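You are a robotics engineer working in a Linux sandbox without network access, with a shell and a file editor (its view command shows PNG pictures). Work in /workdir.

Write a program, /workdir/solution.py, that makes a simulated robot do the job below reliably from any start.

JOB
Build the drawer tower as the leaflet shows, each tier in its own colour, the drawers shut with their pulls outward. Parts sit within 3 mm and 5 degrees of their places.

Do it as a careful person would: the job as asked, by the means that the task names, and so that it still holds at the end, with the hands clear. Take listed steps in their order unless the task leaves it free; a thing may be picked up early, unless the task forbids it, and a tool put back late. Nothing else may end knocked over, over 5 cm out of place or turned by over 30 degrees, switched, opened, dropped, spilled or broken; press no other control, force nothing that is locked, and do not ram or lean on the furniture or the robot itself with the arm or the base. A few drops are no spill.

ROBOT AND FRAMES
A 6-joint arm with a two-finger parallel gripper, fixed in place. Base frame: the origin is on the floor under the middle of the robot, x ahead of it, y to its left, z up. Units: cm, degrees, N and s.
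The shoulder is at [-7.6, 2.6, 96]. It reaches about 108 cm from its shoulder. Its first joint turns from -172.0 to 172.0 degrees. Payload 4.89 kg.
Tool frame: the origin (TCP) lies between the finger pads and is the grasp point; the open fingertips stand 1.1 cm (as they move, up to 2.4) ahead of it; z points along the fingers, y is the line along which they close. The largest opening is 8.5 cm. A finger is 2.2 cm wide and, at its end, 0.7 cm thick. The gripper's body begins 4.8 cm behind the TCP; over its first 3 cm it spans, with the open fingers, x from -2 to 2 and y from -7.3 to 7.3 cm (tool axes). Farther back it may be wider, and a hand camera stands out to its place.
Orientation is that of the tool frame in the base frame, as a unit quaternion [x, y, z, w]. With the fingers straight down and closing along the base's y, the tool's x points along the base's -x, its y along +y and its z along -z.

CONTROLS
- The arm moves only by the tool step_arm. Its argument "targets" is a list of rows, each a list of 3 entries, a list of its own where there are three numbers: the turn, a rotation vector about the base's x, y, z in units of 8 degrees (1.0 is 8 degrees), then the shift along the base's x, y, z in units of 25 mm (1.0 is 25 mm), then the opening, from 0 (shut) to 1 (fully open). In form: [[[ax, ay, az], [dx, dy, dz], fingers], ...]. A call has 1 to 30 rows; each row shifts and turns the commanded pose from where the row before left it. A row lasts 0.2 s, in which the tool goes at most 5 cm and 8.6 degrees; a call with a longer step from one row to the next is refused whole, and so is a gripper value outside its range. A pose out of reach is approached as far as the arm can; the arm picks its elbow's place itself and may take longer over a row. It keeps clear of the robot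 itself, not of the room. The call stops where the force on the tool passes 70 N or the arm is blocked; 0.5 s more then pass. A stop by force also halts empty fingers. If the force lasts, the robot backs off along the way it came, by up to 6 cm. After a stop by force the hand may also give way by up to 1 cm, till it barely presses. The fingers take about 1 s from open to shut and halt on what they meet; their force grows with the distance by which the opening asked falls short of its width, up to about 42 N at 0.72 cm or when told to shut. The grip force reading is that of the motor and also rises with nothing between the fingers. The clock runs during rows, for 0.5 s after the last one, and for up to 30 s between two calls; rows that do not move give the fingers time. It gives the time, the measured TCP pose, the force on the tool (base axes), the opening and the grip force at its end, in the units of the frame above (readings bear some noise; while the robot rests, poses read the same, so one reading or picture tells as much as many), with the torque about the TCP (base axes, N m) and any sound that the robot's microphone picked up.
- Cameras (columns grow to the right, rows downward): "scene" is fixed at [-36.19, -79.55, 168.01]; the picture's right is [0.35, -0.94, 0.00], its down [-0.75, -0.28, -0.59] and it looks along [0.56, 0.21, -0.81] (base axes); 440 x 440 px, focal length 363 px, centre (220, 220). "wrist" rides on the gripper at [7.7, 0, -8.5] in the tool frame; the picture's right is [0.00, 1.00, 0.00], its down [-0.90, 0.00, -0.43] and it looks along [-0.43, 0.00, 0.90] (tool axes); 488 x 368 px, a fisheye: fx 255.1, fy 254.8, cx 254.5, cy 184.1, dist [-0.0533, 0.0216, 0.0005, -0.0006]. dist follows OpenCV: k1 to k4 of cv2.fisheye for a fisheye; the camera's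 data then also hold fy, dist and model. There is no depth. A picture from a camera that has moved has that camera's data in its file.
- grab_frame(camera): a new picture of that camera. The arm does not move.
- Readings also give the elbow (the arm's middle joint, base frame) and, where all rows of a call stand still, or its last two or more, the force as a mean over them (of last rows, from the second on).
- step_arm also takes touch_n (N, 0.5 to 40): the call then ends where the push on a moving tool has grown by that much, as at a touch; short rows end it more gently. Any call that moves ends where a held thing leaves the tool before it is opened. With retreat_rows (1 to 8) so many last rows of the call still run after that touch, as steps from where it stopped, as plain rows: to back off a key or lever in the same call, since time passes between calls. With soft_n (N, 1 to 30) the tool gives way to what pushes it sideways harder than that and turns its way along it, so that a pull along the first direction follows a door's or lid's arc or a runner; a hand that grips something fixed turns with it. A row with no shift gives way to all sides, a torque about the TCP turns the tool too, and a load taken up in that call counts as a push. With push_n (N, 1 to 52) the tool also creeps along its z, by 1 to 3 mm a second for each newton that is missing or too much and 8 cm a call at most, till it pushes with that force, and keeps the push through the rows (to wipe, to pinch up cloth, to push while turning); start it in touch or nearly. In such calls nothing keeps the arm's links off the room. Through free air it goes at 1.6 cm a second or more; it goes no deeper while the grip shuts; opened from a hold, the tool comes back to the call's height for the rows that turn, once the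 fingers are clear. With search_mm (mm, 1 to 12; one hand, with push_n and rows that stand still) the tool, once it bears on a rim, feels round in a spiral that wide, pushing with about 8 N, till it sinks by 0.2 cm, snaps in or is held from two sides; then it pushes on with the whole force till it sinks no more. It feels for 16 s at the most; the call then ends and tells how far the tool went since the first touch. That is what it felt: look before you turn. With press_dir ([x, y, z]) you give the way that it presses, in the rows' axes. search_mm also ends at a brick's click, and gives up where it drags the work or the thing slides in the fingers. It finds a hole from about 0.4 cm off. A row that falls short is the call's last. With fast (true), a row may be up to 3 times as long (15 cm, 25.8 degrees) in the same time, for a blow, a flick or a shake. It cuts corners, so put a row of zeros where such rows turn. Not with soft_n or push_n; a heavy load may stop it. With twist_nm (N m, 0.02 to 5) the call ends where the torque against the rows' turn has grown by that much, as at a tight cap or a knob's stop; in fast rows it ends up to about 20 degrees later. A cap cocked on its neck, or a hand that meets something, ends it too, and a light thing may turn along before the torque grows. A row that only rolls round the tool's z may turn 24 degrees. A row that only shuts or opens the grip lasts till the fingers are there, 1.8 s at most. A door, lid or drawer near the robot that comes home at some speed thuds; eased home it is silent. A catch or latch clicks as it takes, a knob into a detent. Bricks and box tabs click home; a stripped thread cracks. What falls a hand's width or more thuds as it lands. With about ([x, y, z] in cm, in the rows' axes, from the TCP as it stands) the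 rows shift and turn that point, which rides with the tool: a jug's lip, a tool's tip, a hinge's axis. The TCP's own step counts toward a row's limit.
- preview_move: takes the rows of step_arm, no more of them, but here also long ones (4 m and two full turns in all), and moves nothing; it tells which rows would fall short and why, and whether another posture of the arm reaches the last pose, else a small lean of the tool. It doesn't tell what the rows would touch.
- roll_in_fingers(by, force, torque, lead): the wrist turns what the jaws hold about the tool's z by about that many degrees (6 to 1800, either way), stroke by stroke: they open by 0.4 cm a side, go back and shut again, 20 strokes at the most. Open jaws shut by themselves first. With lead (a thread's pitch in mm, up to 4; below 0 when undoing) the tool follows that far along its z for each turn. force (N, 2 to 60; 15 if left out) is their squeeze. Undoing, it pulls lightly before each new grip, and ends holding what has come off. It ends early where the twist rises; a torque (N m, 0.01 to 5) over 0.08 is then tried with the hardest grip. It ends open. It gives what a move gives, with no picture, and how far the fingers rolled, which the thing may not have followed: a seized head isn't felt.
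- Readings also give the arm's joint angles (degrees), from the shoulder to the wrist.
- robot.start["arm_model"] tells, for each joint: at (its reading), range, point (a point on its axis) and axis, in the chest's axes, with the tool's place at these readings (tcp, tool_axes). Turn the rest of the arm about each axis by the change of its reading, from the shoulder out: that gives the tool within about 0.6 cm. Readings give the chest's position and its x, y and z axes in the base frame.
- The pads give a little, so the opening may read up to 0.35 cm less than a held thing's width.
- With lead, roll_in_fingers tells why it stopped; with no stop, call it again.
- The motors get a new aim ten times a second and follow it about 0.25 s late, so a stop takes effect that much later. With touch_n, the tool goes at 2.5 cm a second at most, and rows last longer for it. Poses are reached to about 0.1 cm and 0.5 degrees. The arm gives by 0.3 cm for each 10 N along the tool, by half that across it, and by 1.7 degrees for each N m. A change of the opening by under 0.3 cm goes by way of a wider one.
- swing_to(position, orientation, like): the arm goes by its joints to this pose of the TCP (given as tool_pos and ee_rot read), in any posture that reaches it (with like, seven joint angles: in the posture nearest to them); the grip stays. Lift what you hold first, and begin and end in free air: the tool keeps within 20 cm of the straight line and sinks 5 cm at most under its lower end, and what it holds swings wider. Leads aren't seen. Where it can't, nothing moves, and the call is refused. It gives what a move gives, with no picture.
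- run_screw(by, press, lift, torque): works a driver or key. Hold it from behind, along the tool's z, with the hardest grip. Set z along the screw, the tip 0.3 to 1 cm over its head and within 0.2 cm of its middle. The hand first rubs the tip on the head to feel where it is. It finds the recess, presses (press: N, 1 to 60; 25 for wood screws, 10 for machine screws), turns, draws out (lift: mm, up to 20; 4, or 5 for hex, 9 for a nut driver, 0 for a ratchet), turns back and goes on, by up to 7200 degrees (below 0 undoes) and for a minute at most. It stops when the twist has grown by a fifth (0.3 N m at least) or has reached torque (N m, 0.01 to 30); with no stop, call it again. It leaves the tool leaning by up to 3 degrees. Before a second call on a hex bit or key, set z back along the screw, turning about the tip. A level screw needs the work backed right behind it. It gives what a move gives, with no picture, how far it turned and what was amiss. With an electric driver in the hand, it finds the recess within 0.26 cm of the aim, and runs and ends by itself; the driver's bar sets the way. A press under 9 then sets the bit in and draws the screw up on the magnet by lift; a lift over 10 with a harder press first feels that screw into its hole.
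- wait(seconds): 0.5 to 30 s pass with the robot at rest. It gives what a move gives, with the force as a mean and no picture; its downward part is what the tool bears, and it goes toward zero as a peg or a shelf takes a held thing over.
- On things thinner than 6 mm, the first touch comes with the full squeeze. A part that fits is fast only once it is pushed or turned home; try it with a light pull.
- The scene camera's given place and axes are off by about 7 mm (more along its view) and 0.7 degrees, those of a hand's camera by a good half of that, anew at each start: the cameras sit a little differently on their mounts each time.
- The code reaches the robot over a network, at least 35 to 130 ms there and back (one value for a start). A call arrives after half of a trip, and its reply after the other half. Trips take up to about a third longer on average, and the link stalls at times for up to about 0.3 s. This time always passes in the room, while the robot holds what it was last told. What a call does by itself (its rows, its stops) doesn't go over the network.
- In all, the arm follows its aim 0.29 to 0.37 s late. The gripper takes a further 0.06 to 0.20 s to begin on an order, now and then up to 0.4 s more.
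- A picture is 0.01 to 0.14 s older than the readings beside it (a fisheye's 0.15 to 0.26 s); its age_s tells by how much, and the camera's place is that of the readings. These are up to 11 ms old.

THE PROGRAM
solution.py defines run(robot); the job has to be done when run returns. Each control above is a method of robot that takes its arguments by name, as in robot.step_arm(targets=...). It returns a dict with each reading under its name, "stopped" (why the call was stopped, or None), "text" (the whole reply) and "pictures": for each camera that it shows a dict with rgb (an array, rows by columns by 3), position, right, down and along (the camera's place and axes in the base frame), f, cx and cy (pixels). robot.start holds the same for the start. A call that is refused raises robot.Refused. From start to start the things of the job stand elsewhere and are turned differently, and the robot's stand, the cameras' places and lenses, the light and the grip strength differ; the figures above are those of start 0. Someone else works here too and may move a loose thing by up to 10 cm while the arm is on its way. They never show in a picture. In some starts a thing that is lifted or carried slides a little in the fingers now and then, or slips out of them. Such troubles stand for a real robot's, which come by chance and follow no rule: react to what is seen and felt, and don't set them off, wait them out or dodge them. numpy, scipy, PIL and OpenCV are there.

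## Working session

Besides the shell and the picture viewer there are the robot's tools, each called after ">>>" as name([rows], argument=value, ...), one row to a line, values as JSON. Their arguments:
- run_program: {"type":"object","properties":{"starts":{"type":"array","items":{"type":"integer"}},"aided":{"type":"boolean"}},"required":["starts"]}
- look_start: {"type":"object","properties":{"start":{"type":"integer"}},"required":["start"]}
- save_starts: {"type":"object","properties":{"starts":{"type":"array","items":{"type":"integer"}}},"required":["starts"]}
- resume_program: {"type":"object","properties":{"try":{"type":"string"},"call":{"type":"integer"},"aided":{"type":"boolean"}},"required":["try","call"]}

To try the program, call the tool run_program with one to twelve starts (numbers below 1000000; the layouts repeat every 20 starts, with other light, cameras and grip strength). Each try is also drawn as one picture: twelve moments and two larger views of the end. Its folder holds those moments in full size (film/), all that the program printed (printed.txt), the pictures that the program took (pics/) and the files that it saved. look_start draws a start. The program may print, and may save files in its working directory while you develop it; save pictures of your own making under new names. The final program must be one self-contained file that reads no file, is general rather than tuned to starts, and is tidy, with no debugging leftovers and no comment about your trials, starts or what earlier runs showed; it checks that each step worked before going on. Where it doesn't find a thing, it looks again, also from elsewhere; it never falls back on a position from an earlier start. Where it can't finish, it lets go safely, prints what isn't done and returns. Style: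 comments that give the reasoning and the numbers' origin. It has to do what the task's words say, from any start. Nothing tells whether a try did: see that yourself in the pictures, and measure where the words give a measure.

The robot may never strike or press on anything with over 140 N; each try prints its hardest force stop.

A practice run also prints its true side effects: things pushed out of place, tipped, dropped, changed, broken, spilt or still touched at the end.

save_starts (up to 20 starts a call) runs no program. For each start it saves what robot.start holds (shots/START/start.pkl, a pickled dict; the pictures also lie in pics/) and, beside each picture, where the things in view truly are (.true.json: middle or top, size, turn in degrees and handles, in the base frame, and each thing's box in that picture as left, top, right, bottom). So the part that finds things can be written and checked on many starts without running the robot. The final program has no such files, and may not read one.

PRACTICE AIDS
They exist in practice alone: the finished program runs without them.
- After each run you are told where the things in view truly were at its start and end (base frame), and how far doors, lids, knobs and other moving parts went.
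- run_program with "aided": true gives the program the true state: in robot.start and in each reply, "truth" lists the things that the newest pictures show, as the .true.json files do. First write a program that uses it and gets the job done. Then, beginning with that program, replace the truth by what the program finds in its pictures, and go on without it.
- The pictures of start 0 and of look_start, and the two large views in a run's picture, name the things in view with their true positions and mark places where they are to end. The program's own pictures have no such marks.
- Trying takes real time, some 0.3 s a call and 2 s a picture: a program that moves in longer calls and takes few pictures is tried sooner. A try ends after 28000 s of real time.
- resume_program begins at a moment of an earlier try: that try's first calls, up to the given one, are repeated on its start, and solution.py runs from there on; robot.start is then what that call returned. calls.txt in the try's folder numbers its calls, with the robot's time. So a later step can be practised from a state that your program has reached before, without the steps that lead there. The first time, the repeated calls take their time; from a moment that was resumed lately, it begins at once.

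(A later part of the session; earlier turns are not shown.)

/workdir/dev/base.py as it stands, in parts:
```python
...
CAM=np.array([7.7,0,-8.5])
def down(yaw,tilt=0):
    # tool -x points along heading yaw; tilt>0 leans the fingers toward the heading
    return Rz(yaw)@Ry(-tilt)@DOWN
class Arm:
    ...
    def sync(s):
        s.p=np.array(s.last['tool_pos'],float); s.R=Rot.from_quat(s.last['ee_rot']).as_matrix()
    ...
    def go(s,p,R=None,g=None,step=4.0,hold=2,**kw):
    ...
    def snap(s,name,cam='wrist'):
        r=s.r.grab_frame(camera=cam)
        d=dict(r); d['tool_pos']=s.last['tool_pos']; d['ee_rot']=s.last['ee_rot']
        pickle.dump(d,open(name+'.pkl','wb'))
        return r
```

>>> run_program(starts=[1], aided=true)

```text
start 1: the program ran to its end; ended at 18 s after 15 calls; force stops 0; side effects: none; picture: runs/003_start1/film.png
truly, at the start (base frame, cm): tower base middle [40.0, -70.0, 77.8], turned -88.0 degrees; side panel middle [20.0, -96.5, 78.6], turned 138.0 degrees; side panel middle [17.3, -94.1, 78.6], turned 138.0 degrees; wide drawer middle [55.2, -49.5, 77.6], turned 37.0 degrees; divider middle [4.2, -82.1, 77.3], turned 138.0 degrees; divider middle [1.9, -80.1, 77.3], turned 138.0 degrees; deck middle [54.9, -29.6, 78.2], turned -48.0 degrees; side panel middle [14.7, -91.6, 78.6], turned 138.0 degrees; side panel middle [12.0, -89.2, 78.6], turned 138.0 degrees; small drawer middle [22.4, -81.6, 77.6], turned -149.0 degrees; small drawer middle [23.6, -58.8, 77.1], turned 51.0 degrees; deck middle [66.3, -42.5, 78.2], turned -48.0 degrees; side panel middle [9.3, -86.8, 78.6], turned 138.0 degrees; side panel middle [6.7, -84.4, 78.6], turned 138.0 degrees; small drawer middle [32.3, -49.9,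 77.1], turned 119.0 degrees; small drawer middle [8.0, -68.5, 77.6], turned 138.0 degrees
truly, at the end (base frame, cm): tower base middle [40.0, -70.0, 77.8], turned -88.0 degrees; side panel middle [20.0, -96.5, 78.6], turned 138.0 degrees; side panel middle [17.3, -94.1, 78.6], turned 138.0 degrees; wide drawer middle [55.2, -49.5, 77.6], turned 37.0 degrees; divider middle [4.2, -82.1, 77.3], turned 138.0 degrees; divider middle [1.9, -80.1, 77.3], turned 138.0 degrees; deck middle [54.9, -29.6, 78.2], turned -48.0 degrees; side panel middle [14.7, -91.6, 78.6], turned 138.0 degrees; side panel middle [12.0, -89.2, 78.6], turned 138.0 degrees; small drawer middle [22.4, -81.6, 77.6], turned -149.0 degrees; small drawer middle [23.6, -58.8, 77.1], turned 51.0 degrees; deck middle [66.3, -42.5, 78.2], turned -48.0 degrees; side panel middle [9.3, -86.8, 78.6], turned 138.0 degrees; side panel middle [6.7, -84.4, 78.6], turned 138.0 degrees; small drawer middle [32.3, -49.9, 77.1], turned 119.0 degrees; small drawer middle [8.0, -68.5, 77.6], turned 138.0 degrees
/workdir/runs/003_start1 True 2
dict_keys(['stopped', 'text', 'time', 'tool_pos', 'ee_rot', 'force', 'torque', 'finger_gap', 'finger_force', 'joint angles', 'elbow', 'chest position', 'chest axes', 'truth', 'pictures', 'arm_model'])
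go [ 44.08 -77.65 101.98] -> [ 44.16 -77.34 101.85] rot err 0.17 t 3.2 F [0.7, 0.6, 0.6] J [-79.1, 39.0, 0.0, 68.6, 134.7, 67.1, -37.0]
time: 3.2
tool_pos: [44.16, -77.34, 101.85]
ee_rot: [0.298, 0.906, -0.093, 0.285]
force: [0.7, 0.6, 0.6]
mean force: [0.55, -1.17, 0.65]
torque: [-0.02, 0.0, -0.04]
finger_gap: 8.5
finger_force: 0.1
joint angles: [-79.1, 39.0, 0.0, 68.6, 134.7, 67.1, -37.0]
elbow: [11.68, -26.04, 128.83]
joints allow a turn about the tool's z of: [210.0, -130.0]
chest position: [0.02, -0.01, 96.0]
chest axes: [[1.0, 0.0, 0.0], [0.0, 1.0, 0.0], [0.0, 0.0, 1.0]]
dict_keys(['stopped', 'text', 'time', 'tool_pos', 'ee_rot', 'force', 'mean force', 'torque', 'finger_gap', 'finger_force', 'joint angles', 'elbow', "joints allow a turn about the tool's z of", 'chest position', 'chest axes', 'truth', 'pictures']) dict_keys([])
taken
dict_keys(['stopped', 'text', 'taken', 'truth', 'pictures'])
go [ 61.29 -75.45 100.11] -> [ 61.41 -75.75 100.31] rot err 0.13 t 5.5 F [-0.8, 0.0, -0.1] J [-66.3, 50.3, 0.0, 51.9, 133.6, 73.4, -25.2]
go [ 54.15 -85.1  100.11] -> [ 53.77 -85.15 100.11] rot err 0.13 t 7.4 F [-0.3, -0.7, 0.5] J [-73.6, 58.6, 0.0, 36.0, 123.9, 69.7, -31.8]
go [ 47.01 -94.74 100.11] -> [ 49.29 -91.54 100.07] rot err 0.13 t 9.2 F [0.7, 0.2, 0.1] J [-77.5, 74.7, 0.0, 3.7, 106.3, 67.8, -35.6]
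go [ 57.89 -72.94  92.16] -> [ 57.87 -72.79  92.01] rot err 0.44 t 11.8 F [0.1, 0.2, 1.2] J [-67.8, 48.0, 0.0, 69.1, 148.1, 72.8, -26.1]
go [ 50.75 -82.58  92.16] -> [ 50.82 -82.65  92.13] rot err 0.10 t 13.9 F [0.3, 0.0, 0.0] J [-75.1, 55.1, 0.0, 54.5, 138.2, 69.0, -33.3]
go [ 43.61 -92.23  92.16] -> [ 43.49 -92.47  91.89] rot err 0.10 t 15.9 F [-0.4, 0.7, 0.0] J [-81.4, 67.8, 0.0, 29.2, 123.3, 66.1, -39.3]
go [ 44.08 -77.65 107.98] -> [ 44.19 -77.67 108.29] rot err 0.10 t 18.4 F [0.2, -0.5, -0.3] J [-79.1, 37.2, 0.0, 62.0, 126.5, 67.2, -37.0]
```

```bash
cd /workdir; ls runs/003_start1 runs/003_start1/pics; cat runs/003_start1/calls.txt | cut -c1-200 | head -5; cat > dev/mont.py <<'E'
import cv2,pickle,numpy as np,sys
# mont.py out cols scale files...
out,cols,sc=sys.argv[1],int(sys.argv[2]),float(sys.argv[3])
ims=[]
for f in sys.argv[4:]:
    crop=None
    if '@' in f: f,c=f.split('@'); crop=[int(x) for x in c.split(',')]
    if f.endswith('.pkl'):
        d=pickle.load(open(f,'rb')); im=cv2.cvtColor(list(d['pictures'].values())[0]['rgb'],cv2.COLOR_RGB2BGR)
    else: im=cv2.imread(f)
    if crop: im=im[crop[1]:crop[3],crop[0]:crop[2]]
    im=cv2.resize(im,None,fx=sc,fy=sc,interpolation=cv2.INTER_CUBIC if sc>=1 else cv2.INTER_AREA)
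    cv2.putText(im,f.split('/')[-1][:-4],(3,14),0,0.5,(0,255,255),1)
    ims.append(im)
H=max(i.shape[0] for i in ims);W=max(i.shape[1] for i in ims)
ims=[cv2.copyMakeBorder(i,0,H-i.shape[0],0,W-i.shape[1],0) for i in ims]
while len(ims)%cols: ims.append(np.zeros_like(ims[0]))
cv2.imwrite(out,np.vstack([np.hstack(ims[i:i+cols]) for i in range(0,len(ims),cols)]))
E
python3 dev/mont.py v/a.png 2 2 runs/003_start1/l{0,1,2,3}.pkl;python3 dev/mont.py v/b.png 2 2 runs/003_start1/l{4,5,6}.pkl
```

```text
runs/003_start1:
calls.txt
film
film.png
l0.pkl
l1.pkl
l2.pkl
l3.pkl
l4.pkl
l5.pkl
l6.pkl
pics
printed.txt
solution.py

runs/003_start1/pics:
000_scene.json
000_scene.png
000_wrist.json
000_wrist.png
002_wrist.json
002_wrist.png
005_wrist.json
005_wrist.png
007_wrist.json
007_wrist.png
009_wrist.json
009_wrist.png
012_wrist.json
012_wrist.png
014_wrist.json
014_wrist.png
016_wrist.json
016_wrist.png
1 3.2 s step_arm
2 3.3 s grab_frame
3 5.5 s step_arm
4 5.6 s grab_frame
5 7.4 s step_arm
```

View /workdir/v/a.png

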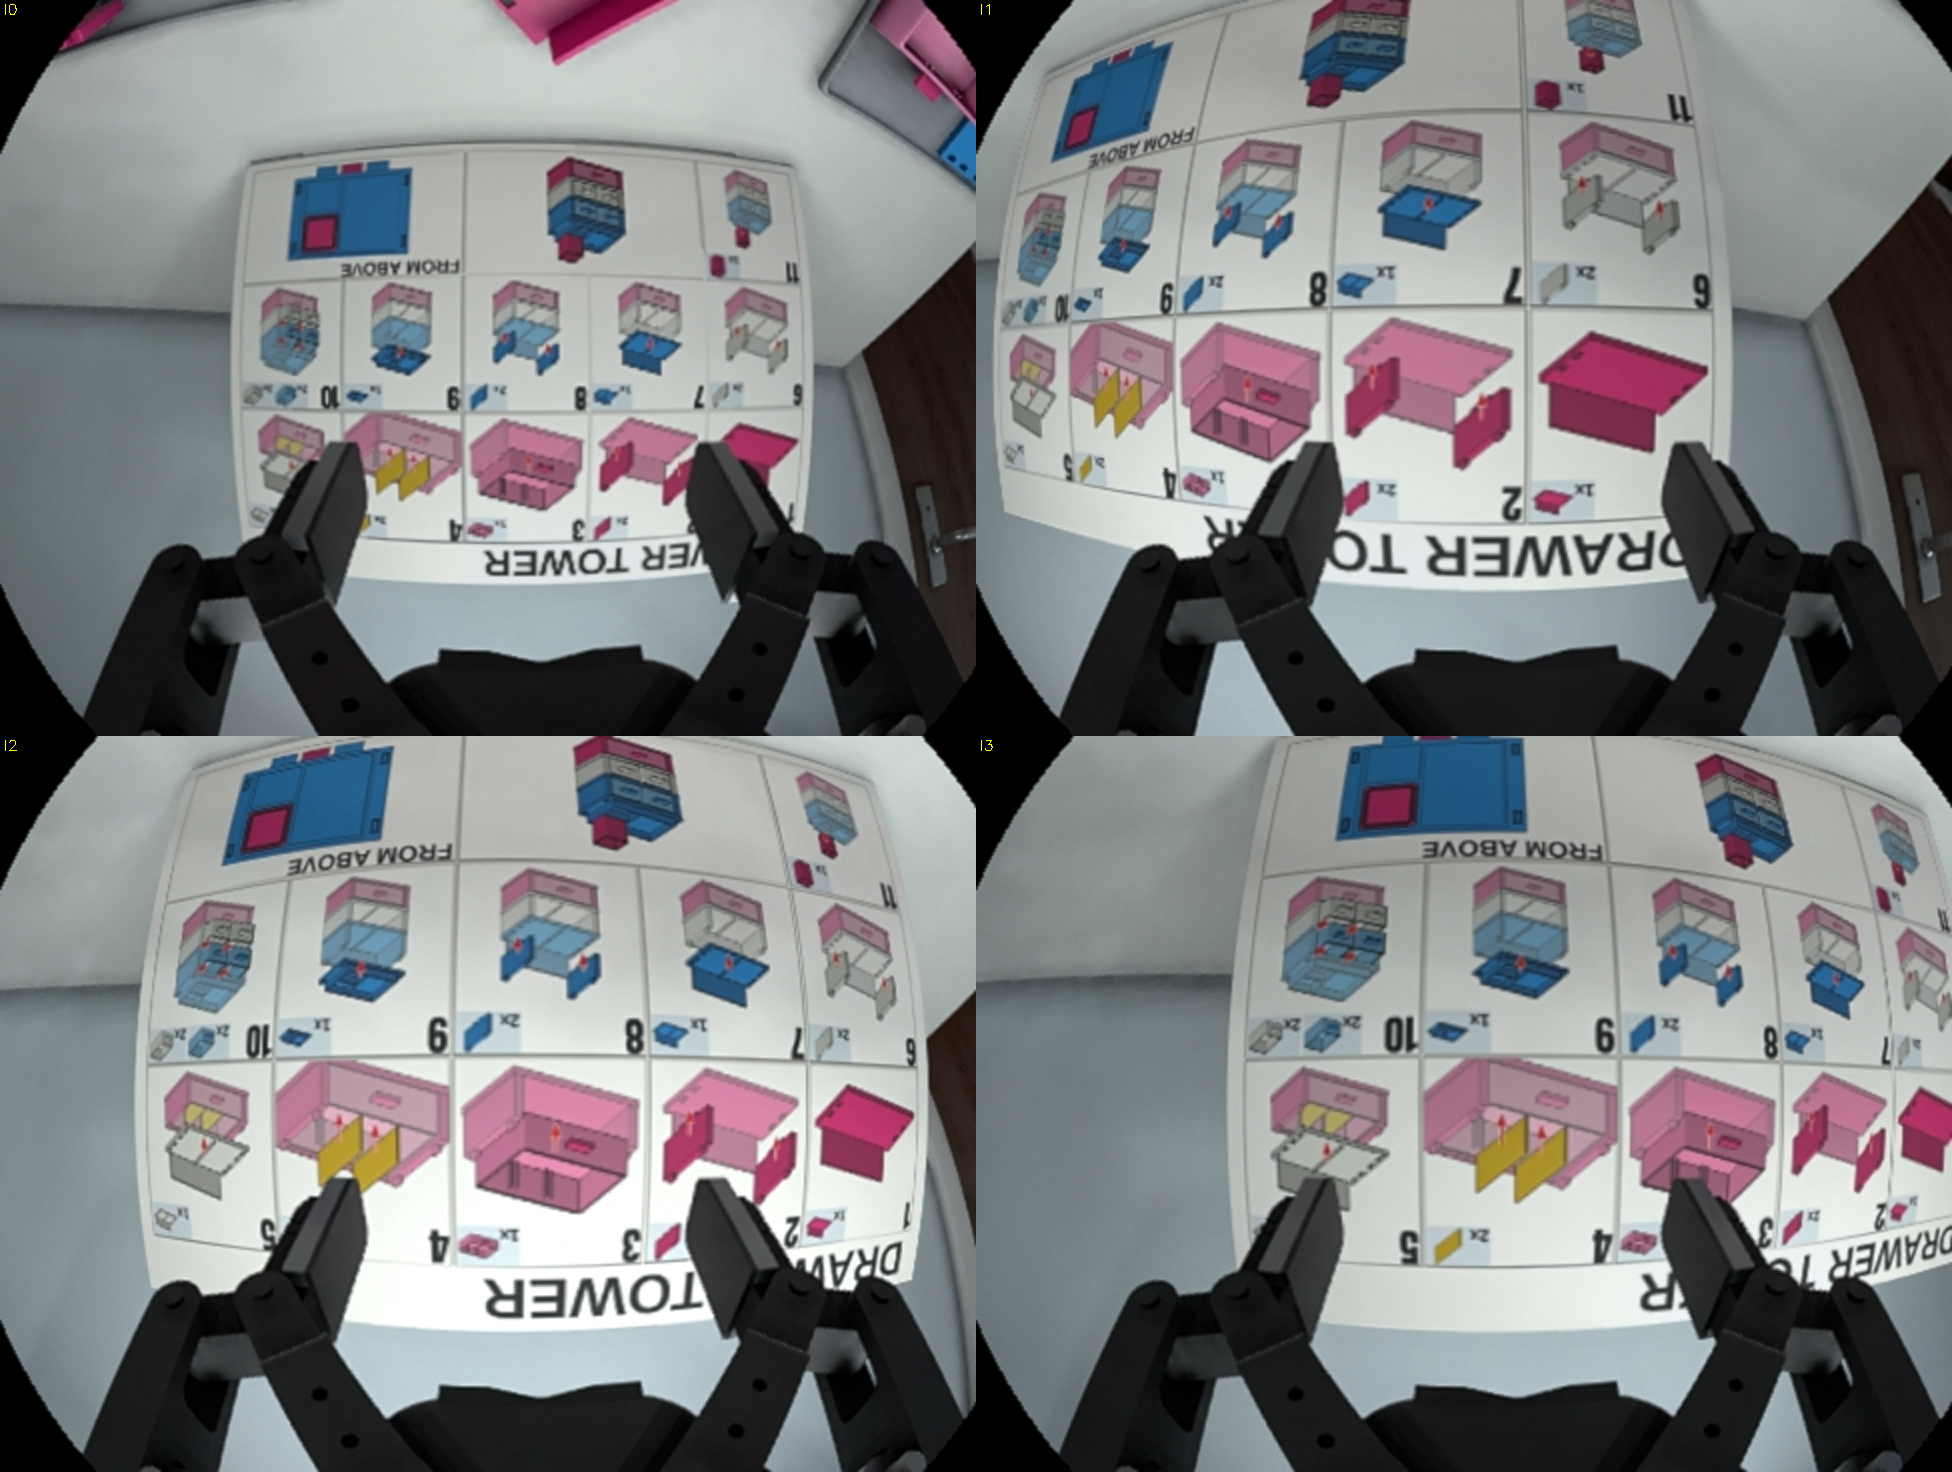

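```bash
cd /workdir; python3 - <<'E'
import cv2,pickle,numpy as np
def L(n): return cv2.cvtColor(pickle.load(open(f'runs/003_start1/{n}.pkl','rb'))['pictures']['wrist']['rgb'],cv2.COLOR_RGB2BGR)[::-1,::-1]
a=L('l5')[100:368,60:440]; b=L('l6')[100:368,60:440]
cv2.imwrite('v/a.png',np.vstack([cv2.resize(x,None,fx=3.2,fy=3.2,interpolation=cv2.INTER_CUBIC) for x in (L('l2')[110:368,20:420],L('l6')[110:368,20:420])]))
E
```

```text
(no output)
```

View /workdir/v/a.png

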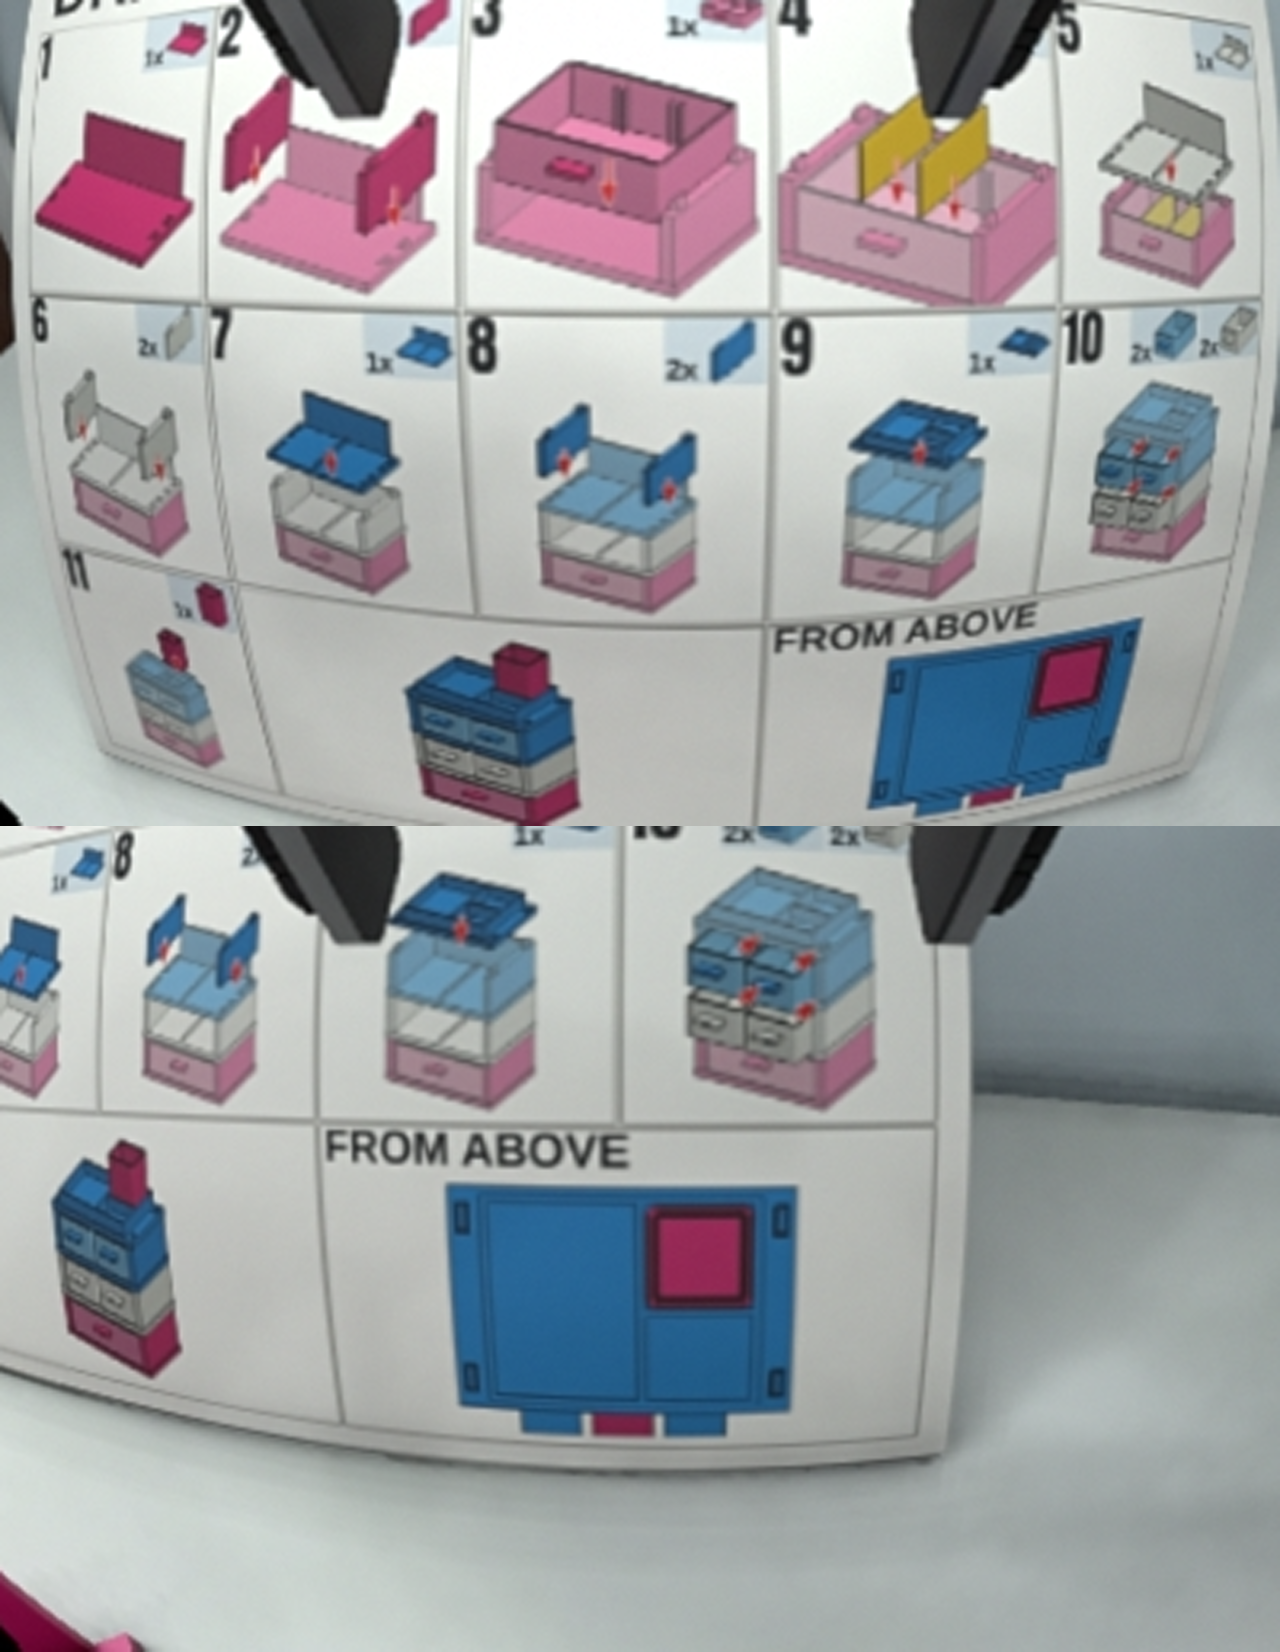

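```bash
cd /workdir; cat > tab.py <<'E'
import json,pickle,numpy as np
for s in range(20):
    T={}
    for c in ['scene','wrist']:
        for t in json.load(open(f'shots/{s}/pics/000_{c}.true.json'))['things']:
            T[(t['name'],tuple(t['centre']))]=t
    o=''
    for n in ['tower base','side panel','small drawer','wide drawer','deck','divider']:
        ds=sorted(np.hypot(t['centre'][0]-6,t['centre'][1]) for t in T.values() if t['name']==n)
        o+=f' {n[:6]} {ds[0]:.0f}-{ds[-1]:.0f}'
    b=[t for t in T.values() if t['name']=='tower base'][0]
    sp=max([t for t in T.values() if t['name']=='side panel'],key=lambda t:np.hypot(t['centre'][0]-6,t['centre'][1]))
    print(s,o,'| base rel yaw %.0f'%((b['yaw']-np.degrees(np.arctan2(b['centre'][1],b['centre'][0]-6))+180)%360-180),'panel rel %.0f'%((sp['yaw']-np.degrees(np.arctan2(sp['centre'][1],sp['centre'][0]-6))+180)%360-180))
    if s==19:
        for k,t in sorted(T.items()): print('   ',t['name'],t['centre'],t['yaw'])
E
python3 tab.py; python3 - <<'E'
import pickle,numpy as np
d=pickle.load(open(f'/workdir/shots/19/start.pkl','rb'))
c=d['pictures']['scene']
def bp(u,v,z):
    r=c['along']+c['right']*(u-c['cx'])/c['f']+c['down']*(v-c['cy'])/c['f']
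    return c['position']+r*(z-c['position'][2])/r[2]
print('cup',bp(648-440,1117-880,81),'top',bp(641-440,1091-880,77))
E
```

```text
0  tower  72-72 side p 85-99 small  57-103 wide d 71-71 deck 55-72 divide 81-83 | base rel yaw -71 panel rel -142
1  tower  78-78 side p 84-98 small  56-83 wide d 70-70 deck 57-74 divide 80-82 | base rel yaw -24 panel rel -140
2  tower  85-85 side p 84-99 small  66-93 wide d 81-81 deck 67-84 divide 78-81 | base rel yaw 55 panel rel -153
3  tower  83-83 side p 84-100 small  60-89 wide d 80-80 deck 66-82 divide 78-81 | base rel yaw 166 panel rel -158
4  tower  48-48 side p 78-90 small  55-70 wide d 60-60 deck 44-61 divide 74-76 | base rel yaw -149 panel rel -135
5  tower  62-62 side p 78-93 small  63-85 wide d 73-73 deck 58-75 divide 73-75 | base rel yaw 31 panel rel -152
6  tower  64-64 side p 75-89 small  50-81 wide d 65-65 deck 51-67 divide 70-72 | base rel yaw -1 panel rel -146
7  tower  63-63 side p 77-91 small  62-81 wide d 73-73 deck 57-74 divide 72-75 | base rel yaw -174 panel rel -147
8  tower  63-63 side p 74-88 small  58-92 wide d 66-66 deck 53-69 divide 69-72 | base rel yaw -146 panel rel -145
9  tower  72-72 side p 79-93 small  63-103 wide d 56-56 deck 55-69 divide 74-76 | base rel yaw -31 panel rel -147
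10  tower  60-60 side p 68-83 small  44-75 wide d 61-61 deck 48-64 divide 63-65 | base rel yaw 148 panel rel -149
11  tower  64-64 side p 75-89 small  52-81 wide d 45-45 deck 53-70 divide 71-73 | base rel yaw -60 panel rel -144
12  tower  75-75 side p 75-91 small  52-83 wide d 72-72 deck 60-76 divide 70-73 | base rel yaw -75 panel rel -150
13  tower  71-71 side p 77-92 small  53-84 wide d 72-72 deck 57-74 divide 72-75 | base rel yaw 152 panel rel -148
14  tower  63-63 side p 71-85 small  47-78 wide d 69-69 deck 57-72 divide 67-69 | base rel yaw 165 panel rel -147
15  tower  78-78 side p 83-98 small  56-89 wide d 75-75 deck 60-76 divide 78-80 | base rel yaw 118 panel rel -151
16  tower  64-64 side p 79-93 small  63-80 wide d 73-73 deck 59-76 divide 74-76 | base rel yaw 55 panel rel -147
17  tower  79-79 side p 82-97 small  61-87 wide d 73-73 deck 60-77 divide 78-80 | base rel yaw 169 panel rel -149
18  tower  65-65 side p 84-99 small  69-91 wide d 77-77 deck 62-79 divide 79-82 | base rel yaw -148 panel rel -149
19  tower  68-68 side p 76-89 small  60-80 wide d 66-66 deck 52-68 divide 72-74 | base rel yaw 17 panel rel -142
    deck [53.7, -21.1, 78.2] -45.0
    deck [65.8, -33.3, 78.2] -45.0
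    divider [3.9, -71.7, 77.3] 139.0
    divider [6.2, -73.6, 77.3] 139.0
    side panel [8.7, -75.9, 78.6] 139.0
    side panel [11.4, -78.3, 78.6] 139.0
    side panel [14.1, -80.6, 78.6] 139.0
    side panel [16.8, -83.0, 78.6] 139.0
    side panel [19.6, -85.4, 78.6] 139.0
    side panel [22.3, -87.7, 78.6] 139.0
    small drawer [9.8, -60.0, 77.6] 139.0
    small drawer [16.2, -65.6, 77.6] 139.0
    small drawer [22.7, -71.3, 77.6] 139.0
    small drawer [29.2, -77.0, 77.6] 139.0
    tower base [42.3, -57.1, 77.8] -41.0
    wide drawer [56.5, -42.6, 77.6] -45.0
cup [ 21.76652591 -55.49094319  81.        ] top [ 29.62274116 -44.30188427  77.        ]
```

```bash
cd /workdir; cat > dev/e2.py <<'E'
def run(robot):
    a=Arm(robot)
    z=[[[0,0,0],[0,0,0],1.0]]
    def rd(r): print(r['time'],r['tool_pos'],r['ee_rot'],r['joint angles'],r['force'],r.get('mean force'),r['chest position'])
    rd(robot.start)
    for i in range(2): rd(robot.step_arm(targets=z))
    for i in range(2):
        rd(robot.step_arm(targets=[[[0,0,0],[1.6,0,0],1.0]]*3))
        rd(robot.step_arm(targets=z)); rd(robot.step_arm(targets=z)); rd(robot.wait(seconds=1))
    rd(robot.step_arm(targets=[[[0,0,0],[-1.6,0,0],1.0]]*6+z*3))
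    rd(robot.step_arm(targets=z)); 
    for i in range(5):
        rd(robot.step_arm(targets=[[[0,0,0],[0.02,0,0],1.0]]+z*2))
    a.last=robot.step_arm(targets=z); a.sync()
    parts=dict(base=(42.3,-57.1,76),top=(29.6,-44.3,77),cup=(21.8,-55.5,79),sd=(16.2,-65.6,78),div=(6,-73.6,78),pan=(15.5,-81.8,79),wd=(56.5,-42.6,78),dk=(53.7,-21.1,76.5))
    ax=np.array([-.43,0,.903])
    def view(name,t,head,tilt,dist):
        R=down(head,tilt); c=np.array(t)-R@ax*dist
        p=c-R@CAM
        if p[2]<84.5:
            c=c-R@ax*(84.5-p[2])/-(R@ax)[2]
        a.go(a.p+[0,0,max(0,89-a.p[2])],hold=0) if a.p[2]<88 else None
        p=c-R@CAM
        a.go([p[0],p[1],max(p[2],89)],R,hold=0)
        a.go(p,R,hold=3); a.snap(name)
    for n,t in parts.items():
        view(n+'0',t,139-90 if 0 else -41,-25.5 if n not in('pan',) else -10,17)
        view(n+'1',t,-41,15,18)
        view(n+'2',t,49,10,18)
        view(n+'3',t,-41,-25.5 if n!='pan' else 0,28)
        view(n+'4',t,-131,15,18)
    a.go(a.p+[0,0,15])
E
sed -i 's/^        print(.go.,np.array(p).*$/        if np.linalg.norm(s.p-p)>0.8 and hold: print("go",np.array(p),"->",s.p,s.last["joint angles"])/' dev/base.py
cat dev/base.py dev/e2.py > solution.py
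```

```text
(no output)
```

>>> run_program(starts=[19])

```text
start 19: the program ran to its end; ended at 235 s after 170 calls; force stops 0; side effects: none; picture: runs/004_start19/film.png
truly, at the start (base frame, cm): tower base middle [42.3, -57.1, 77.8], turned -41.0 degrees; side panel middle [22.3, -87.7, 78.6], turned 139.0 degrees; side panel middle [19.6, -85.4, 78.6], turned 139.0 degrees; wide drawer middle [56.5, -42.6, 77.6], turned -45.0 degrees; divider middle [6.2, -73.6, 77.3], turned 139.0 degrees; divider middle [3.9, -71.7, 77.3], turned 139.0 degrees; deck middle [53.7, -21.1, 78.2], turned -45.0 degrees; side panel middle [16.8, -83.0, 78.6], turned 139.0 degrees; side panel middle [14.1, -80.6, 78.6], turned 139.0 degrees; small drawer middle [29.2, -77.0, 77.6], turned 139.0 degrees; small drawer middle [22.7, -71.3, 77.6], turned 139.0 degrees; deck middle [65.8, -33.3, 78.2], turned -45.0 degrees; side panel middle [11.4, -78.3, 78.6], turned 139.0 degrees; side panel middle [8.7, -75.9, 78.6], turned 139.0 degrees; small drawer middle [16.2, -65.6, 77.6], turned 139.0 degrees; small drawer middle [9.8, -60.0, 77.6], turned 139.0 degrees
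truly, at the end (base frame, cm): tower base middle [42.3, -57.1, 77.8], turned -41.0 degrees; side panel middle [22.3, -87.7, 78.6], turned 139.0 degrees; side panel middle [19.6, -85.4, 78.6], turned 139.0 degrees; wide drawer middle [56.5, -42.6, 77.6], turned -45.0 degrees; divider middle [6.2, -73.6, 77.3], turned 139.0 degrees; divider middle [3.9, -71.7, 77.3], turned 139.0 degrees; deck middle [53.7, -21.1, 78.2], turned -45.0 degrees; side panel middle [16.8, -83.0, 78.6], turned 139.0 degrees; side panel middle [14.1, -80.6, 78.6], turned 139.0 degrees; small drawer middle [29.2, -77.0, 77.6], turned 139.0 degrees; small drawer middle [22.7, -71.3, 77.6], turned 139.0 degrees; deck middle [65.8, -33.3, 78.2], turned -45.0 degrees; side panel middle [11.4, -78.3, 78.6], turned 139.0 degrees; side panel middle [8.7, -75.9, 78.6], turned 139.0 degrees; small drawer middle [16.2, -65.6, 77.6], turned 139.0 degrees; small drawer middle [9.8, -60.0, 77.6], turned 139.0 degrees
[20.63, -47.69, 100.12] [0.0, 1.0, 0.0, 0.0] [-88.5, 2.1, 0.0, 109.1, 111.2, 90.0, -88.5] [-0.3, 0.6, -0.3] [-0.12, -0.2, -0.22] [0.0, 0.0, 96.0]
1.7 [20.63, -47.69, 100.12] [0.0, 1.0, 0.0, 0.0] [-88.5, 2.1, 0.0, 109.1, 111.2, 90.0, -88.5] [0.2, -0.3, 0.3] [0.16, 0.24, 0.0] [0.0, 0.0, 96.0]
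3.0 [32.69, -47.56, 100.39] [0.0, 1.0, 0.0, -0.002] [-74.8, 8.2, 0.0, 101.8, 109.9, 90.2, -74.8] [0.1, -0.5, 0.7] None [0.0, 0.0, 96.0]
3.9 [32.69, -47.56, 100.39] [0.0, 1.0, 0.0, 0.0] [-74.9, 8.2, 0.0, 101.9, 110.1, 90.0, -75.0] [0.1, 0.4, -0.4] [0.35, 0.18, 0.27] [0.0, 0.0, 96.0]
4.7 [32.68, -47.56, 100.39] [0.0, 1.0, 0.0, 0.0] [-74.9, 8.2, 0.0, 101.9, 110.1, 90.0, -75.0] [0.1, -0.1, -0.9] [-0.29, 0.09, 0.21] [0.0, 0.0, 96.0]
6.3 [32.69, -47.56, 100.39] [0.0, 1.0, 0.0, 0.0] [-74.9, 8.2, 0.0, 101.9, 110.1, 90.0, -75.0] [-1.0, 0.0, 0.6] [0.03, -0.02, -0.03] [0.0, 0.0, 96.0]
7.6 [44.73, -47.42, 99.99] [0.0, 1.0, 0.0, -0.003] [-63.3, 17.3, 0.0, 91.1, 108.2, 90.2, -63.3] [-0.2, 0.1, -0.4] None [0.01, 0.0, 96.0]
8.5 [44.66, -47.44, 100.03] [0.0, 1.0, 0.0, 0.0] [-63.5, 17.1, 0.0, 91.3, 108.4, 90.0, -63.5] [0.6, 0.2, -0.7] [0.26, -0.33, -0.06] [0.0, 0.0, 96.0]
9.3 [44.66, -47.44, 100.03] [0.0, 1.0, 0.0, 0.0] [-63.5, 17.1, 0.0, 91.3, 108.4, 90.0, -63.5] [0.3, 0.4, 0.9] [0.14, 0.36, 0.05] [0.0, 0.0, 96.0]
10.9 [44.66, -47.44, 100.03] [0.0, 1.0, 0.0, 0.0] [-63.5, 17.1, 0.0, 91.3, 108.4, 90.0, -63.5] [-0.3, 0.2, 1.1] [-0.03, -0.07, -0.11] [0.0, 0.0, 96.0]
13.4 [20.76, -47.71, 100.07] [0.0, 1.0, 0.0, 0.0] [-88.4, 2.1, 0.0, 109.1, 111.2, 90.0, -88.4] [-0.4, 0.0, 0.5] [-0.71, 0.09, 0.1] [0.0, 0.0, 96.0]
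14.3 [20.76, -47.72, 100.07] [0.0, 1.0, 0.0, 0.0] [-88.4, 2.1, 0.0, 109.1, 111.3, 90.0, -88.4] [-0.2, 0.2, 0.4] [-0.08, -0.12, -0.05] [0.0, 0.0, 96.0]
15.6 [20.76, -47.72, 100.07] [0.0, 1.0, 0.0, 0.0] [-88.4, 2.1, 0.0, 109.1, 111.3, 90.0, -88.4] [-0.6, -0.4, 0.0] [-0.5, -0.01, 0.16] [0.0, 0.0, 96.0]
16.8 [20.81, -47.64, 100.05] [0.0, 1.0, 0.0, 0.0] [-88.3, 2.1, 0.0, 109.2, 111.3, 90.0, -88.3] [0.4, -0.2, 0.2] [0.28, -0.11, -0.05] [0.0, 0.0, 96.0]
18.1 [20.81, -47.65, 100.05] [0.0, 1.0, 0.0, 0.0] [-88.3, 2.1, 0.0, 109.2, 111.3, 90.0, -88.3] [-0.1, 0.2, 0.0] [0.17, 0.0, 0.01] [0.0, 0.0, 96.0]
19.4 [20.82, -47.62, 100.15] [0.0, 1.0, 0.0, 0.0] [-88.3, 2.0, 0.0, 109.1, 111.1, 90.0, -88.3] [0.2, -0.3, -0.1] [-0.07, -0.09, 0.13] [0.0, 0.0, 96.0]
20.6 [20.82, -47.62, 100.14] [0.0, 1.0, 0.0, 0.0] [-88.3, 2.0, 0.0, 109.1, 111.1, 90.0, -88.3] [-0.4, 0.1, -0.7] [0.1, 0.1, 0.06] [0.0, 0.0, 96.0]
```

```bash
cd /workdir; R=runs/004_start19; python3 dev/mont.py v/a.png 2 2 $R/base{0,1,2,4}.pkl;python3 dev/mont.py v/b.png 2 2 $R/pan{0,1,2,4}.pkl
```

```text
(no output)
```

View /workdir/v/a.png

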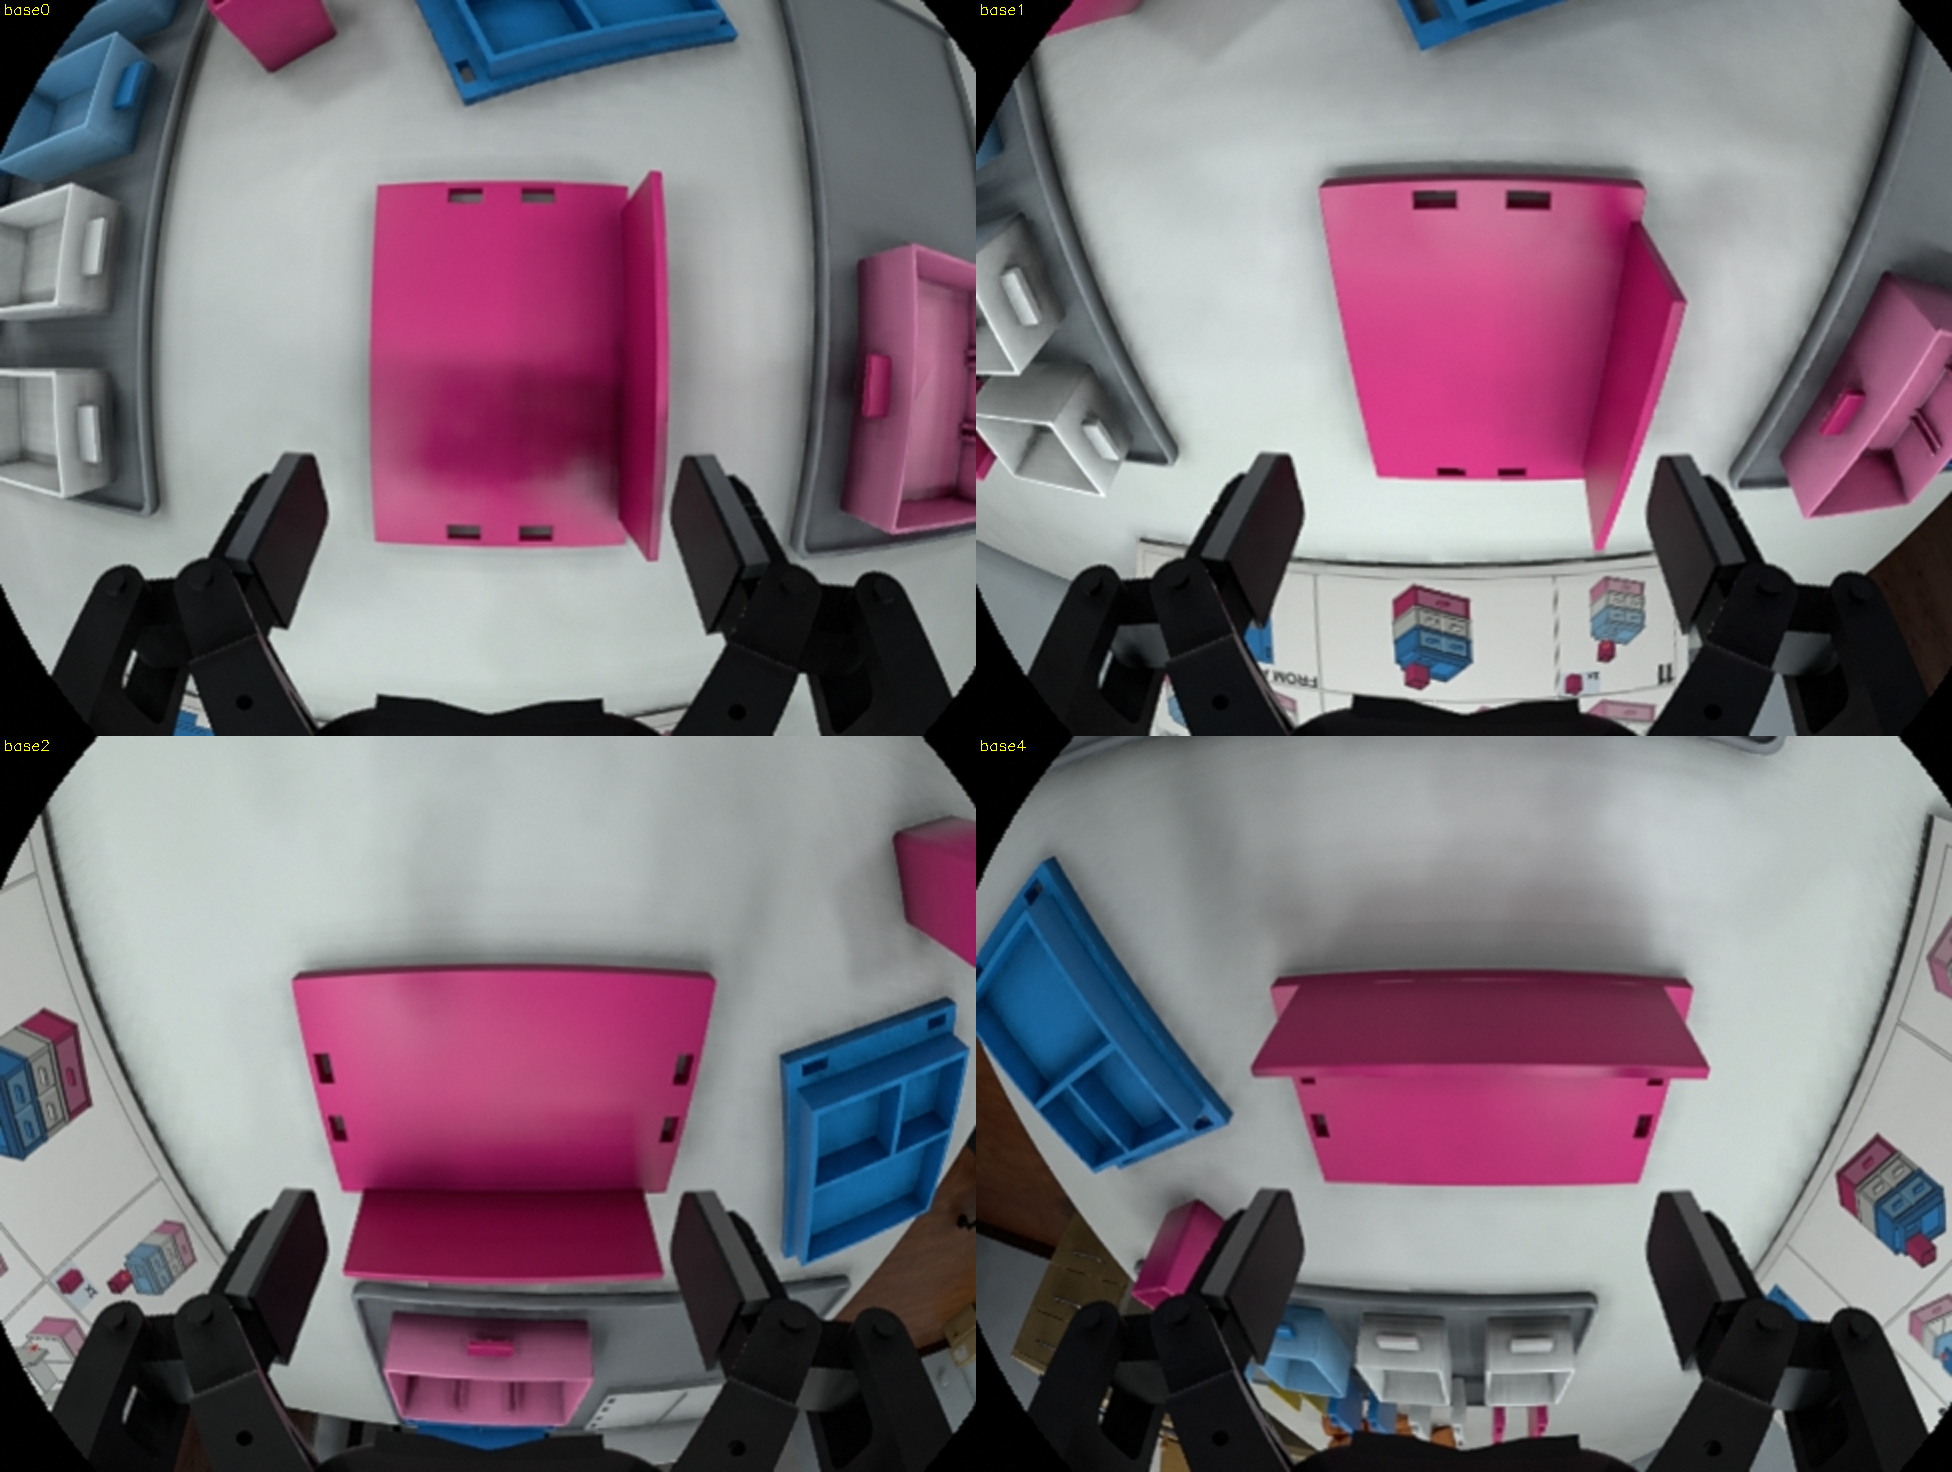

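View /workdir/v/b.png

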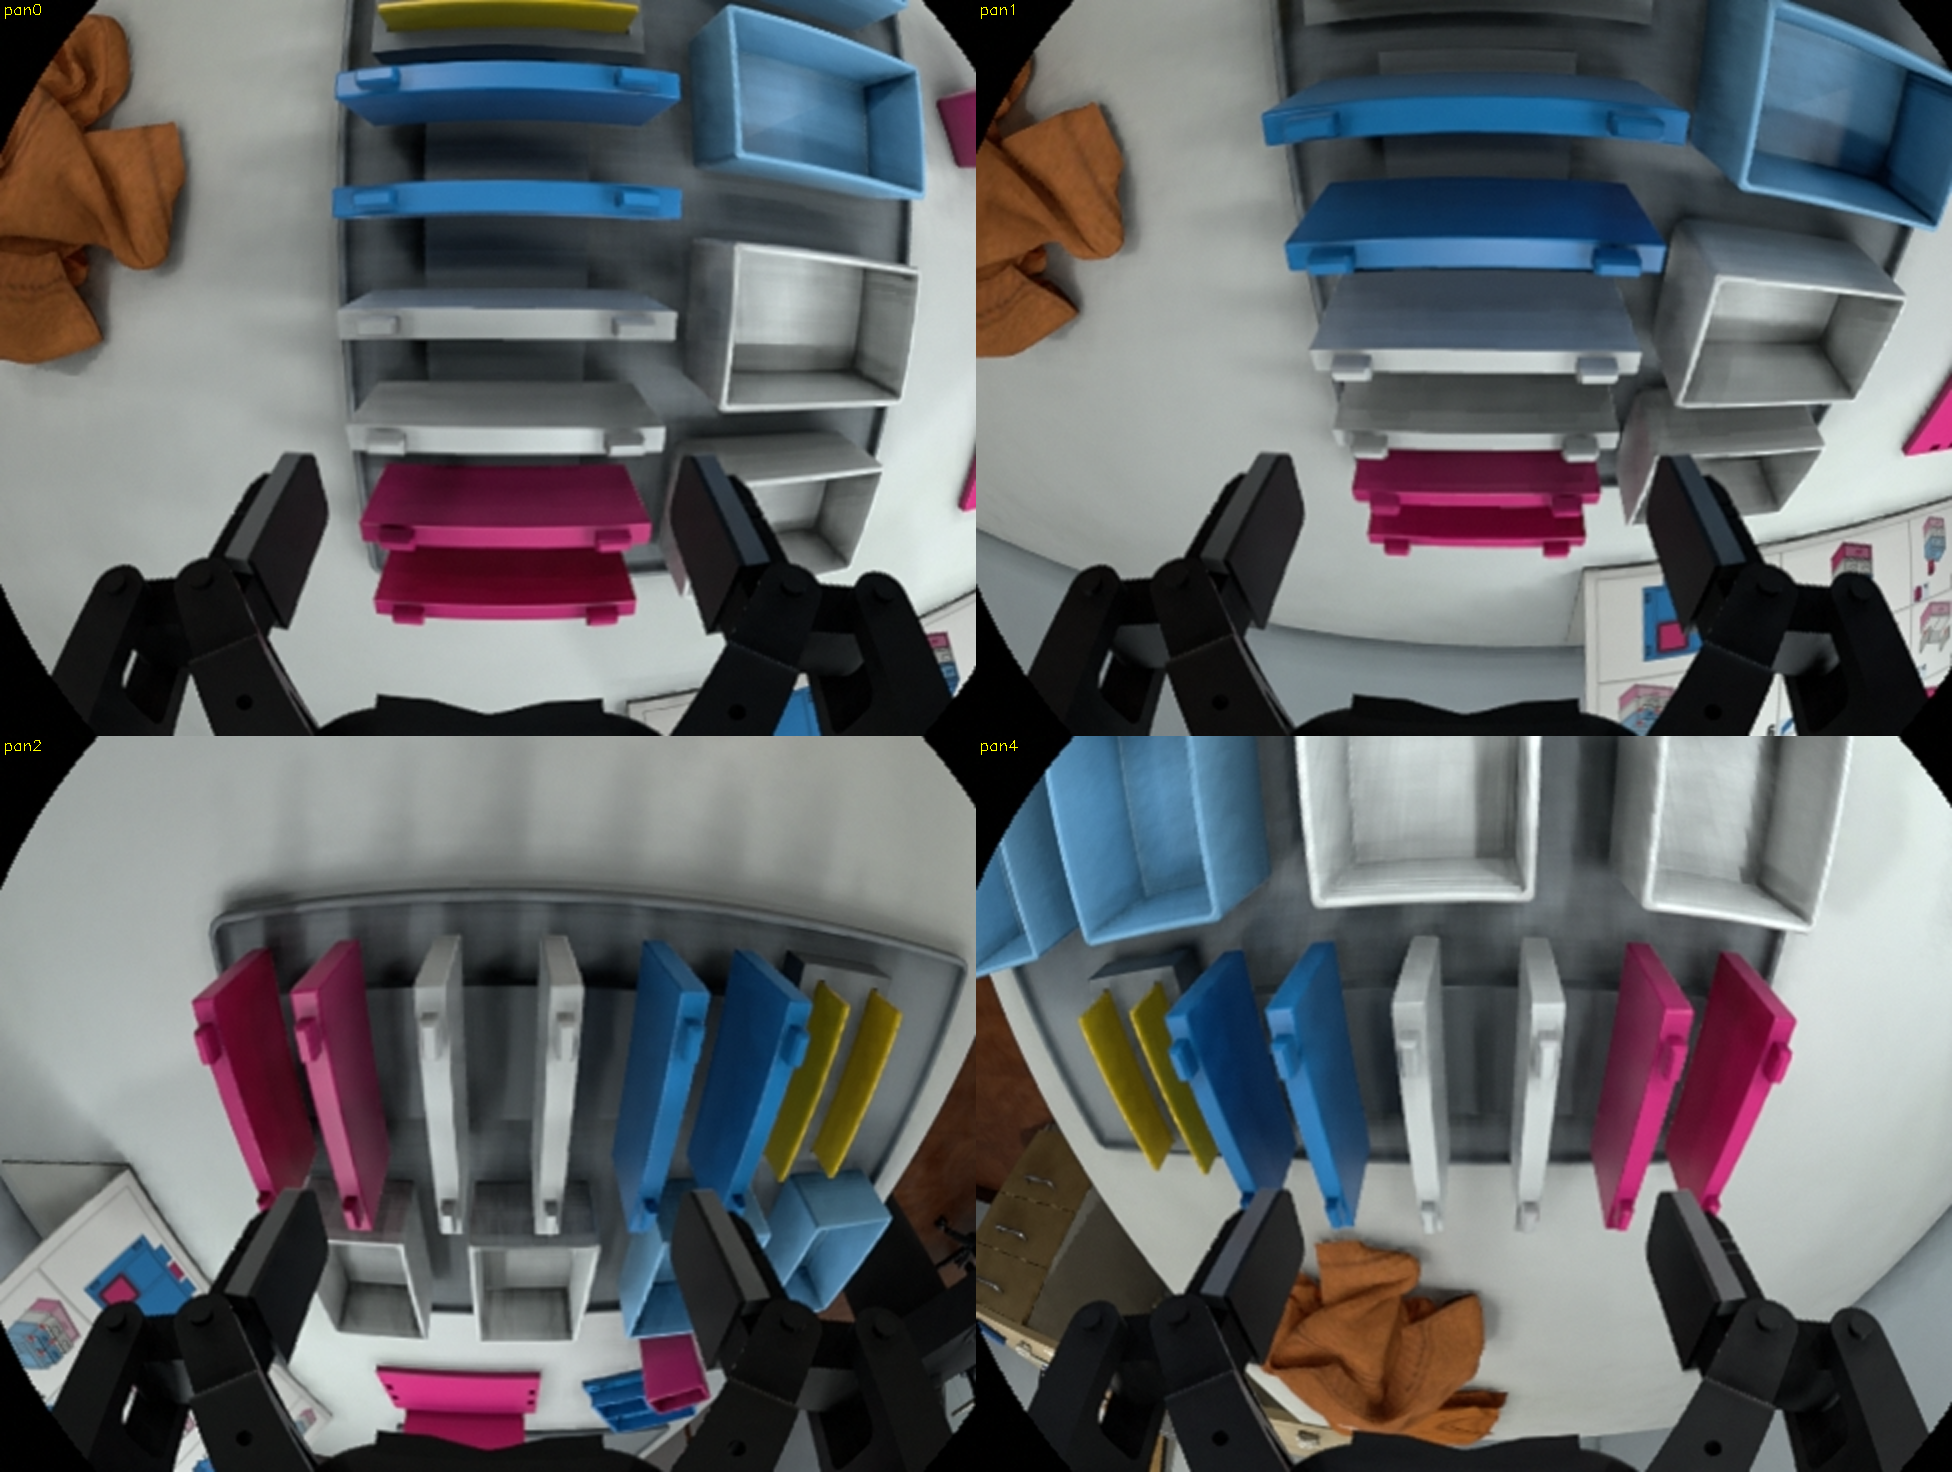

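```bash
cd /workdir; R=runs/004_start19; C=@90,20,420,290; python3 dev/mont.py v/a.png 3 2 $R/dk{0,1,2}.pkl$C $R/top{0,1,2}.pkl$C $R/wd{0,1,2}.pkl$C;python3 dev/mont.py v/b.png 3 2 $R/sd{0,1,4}.pkl$C $R/cup{0,1,2}.pkl$C $R/div{0,1,2}.pkl$C
```

```text
(no output)
```

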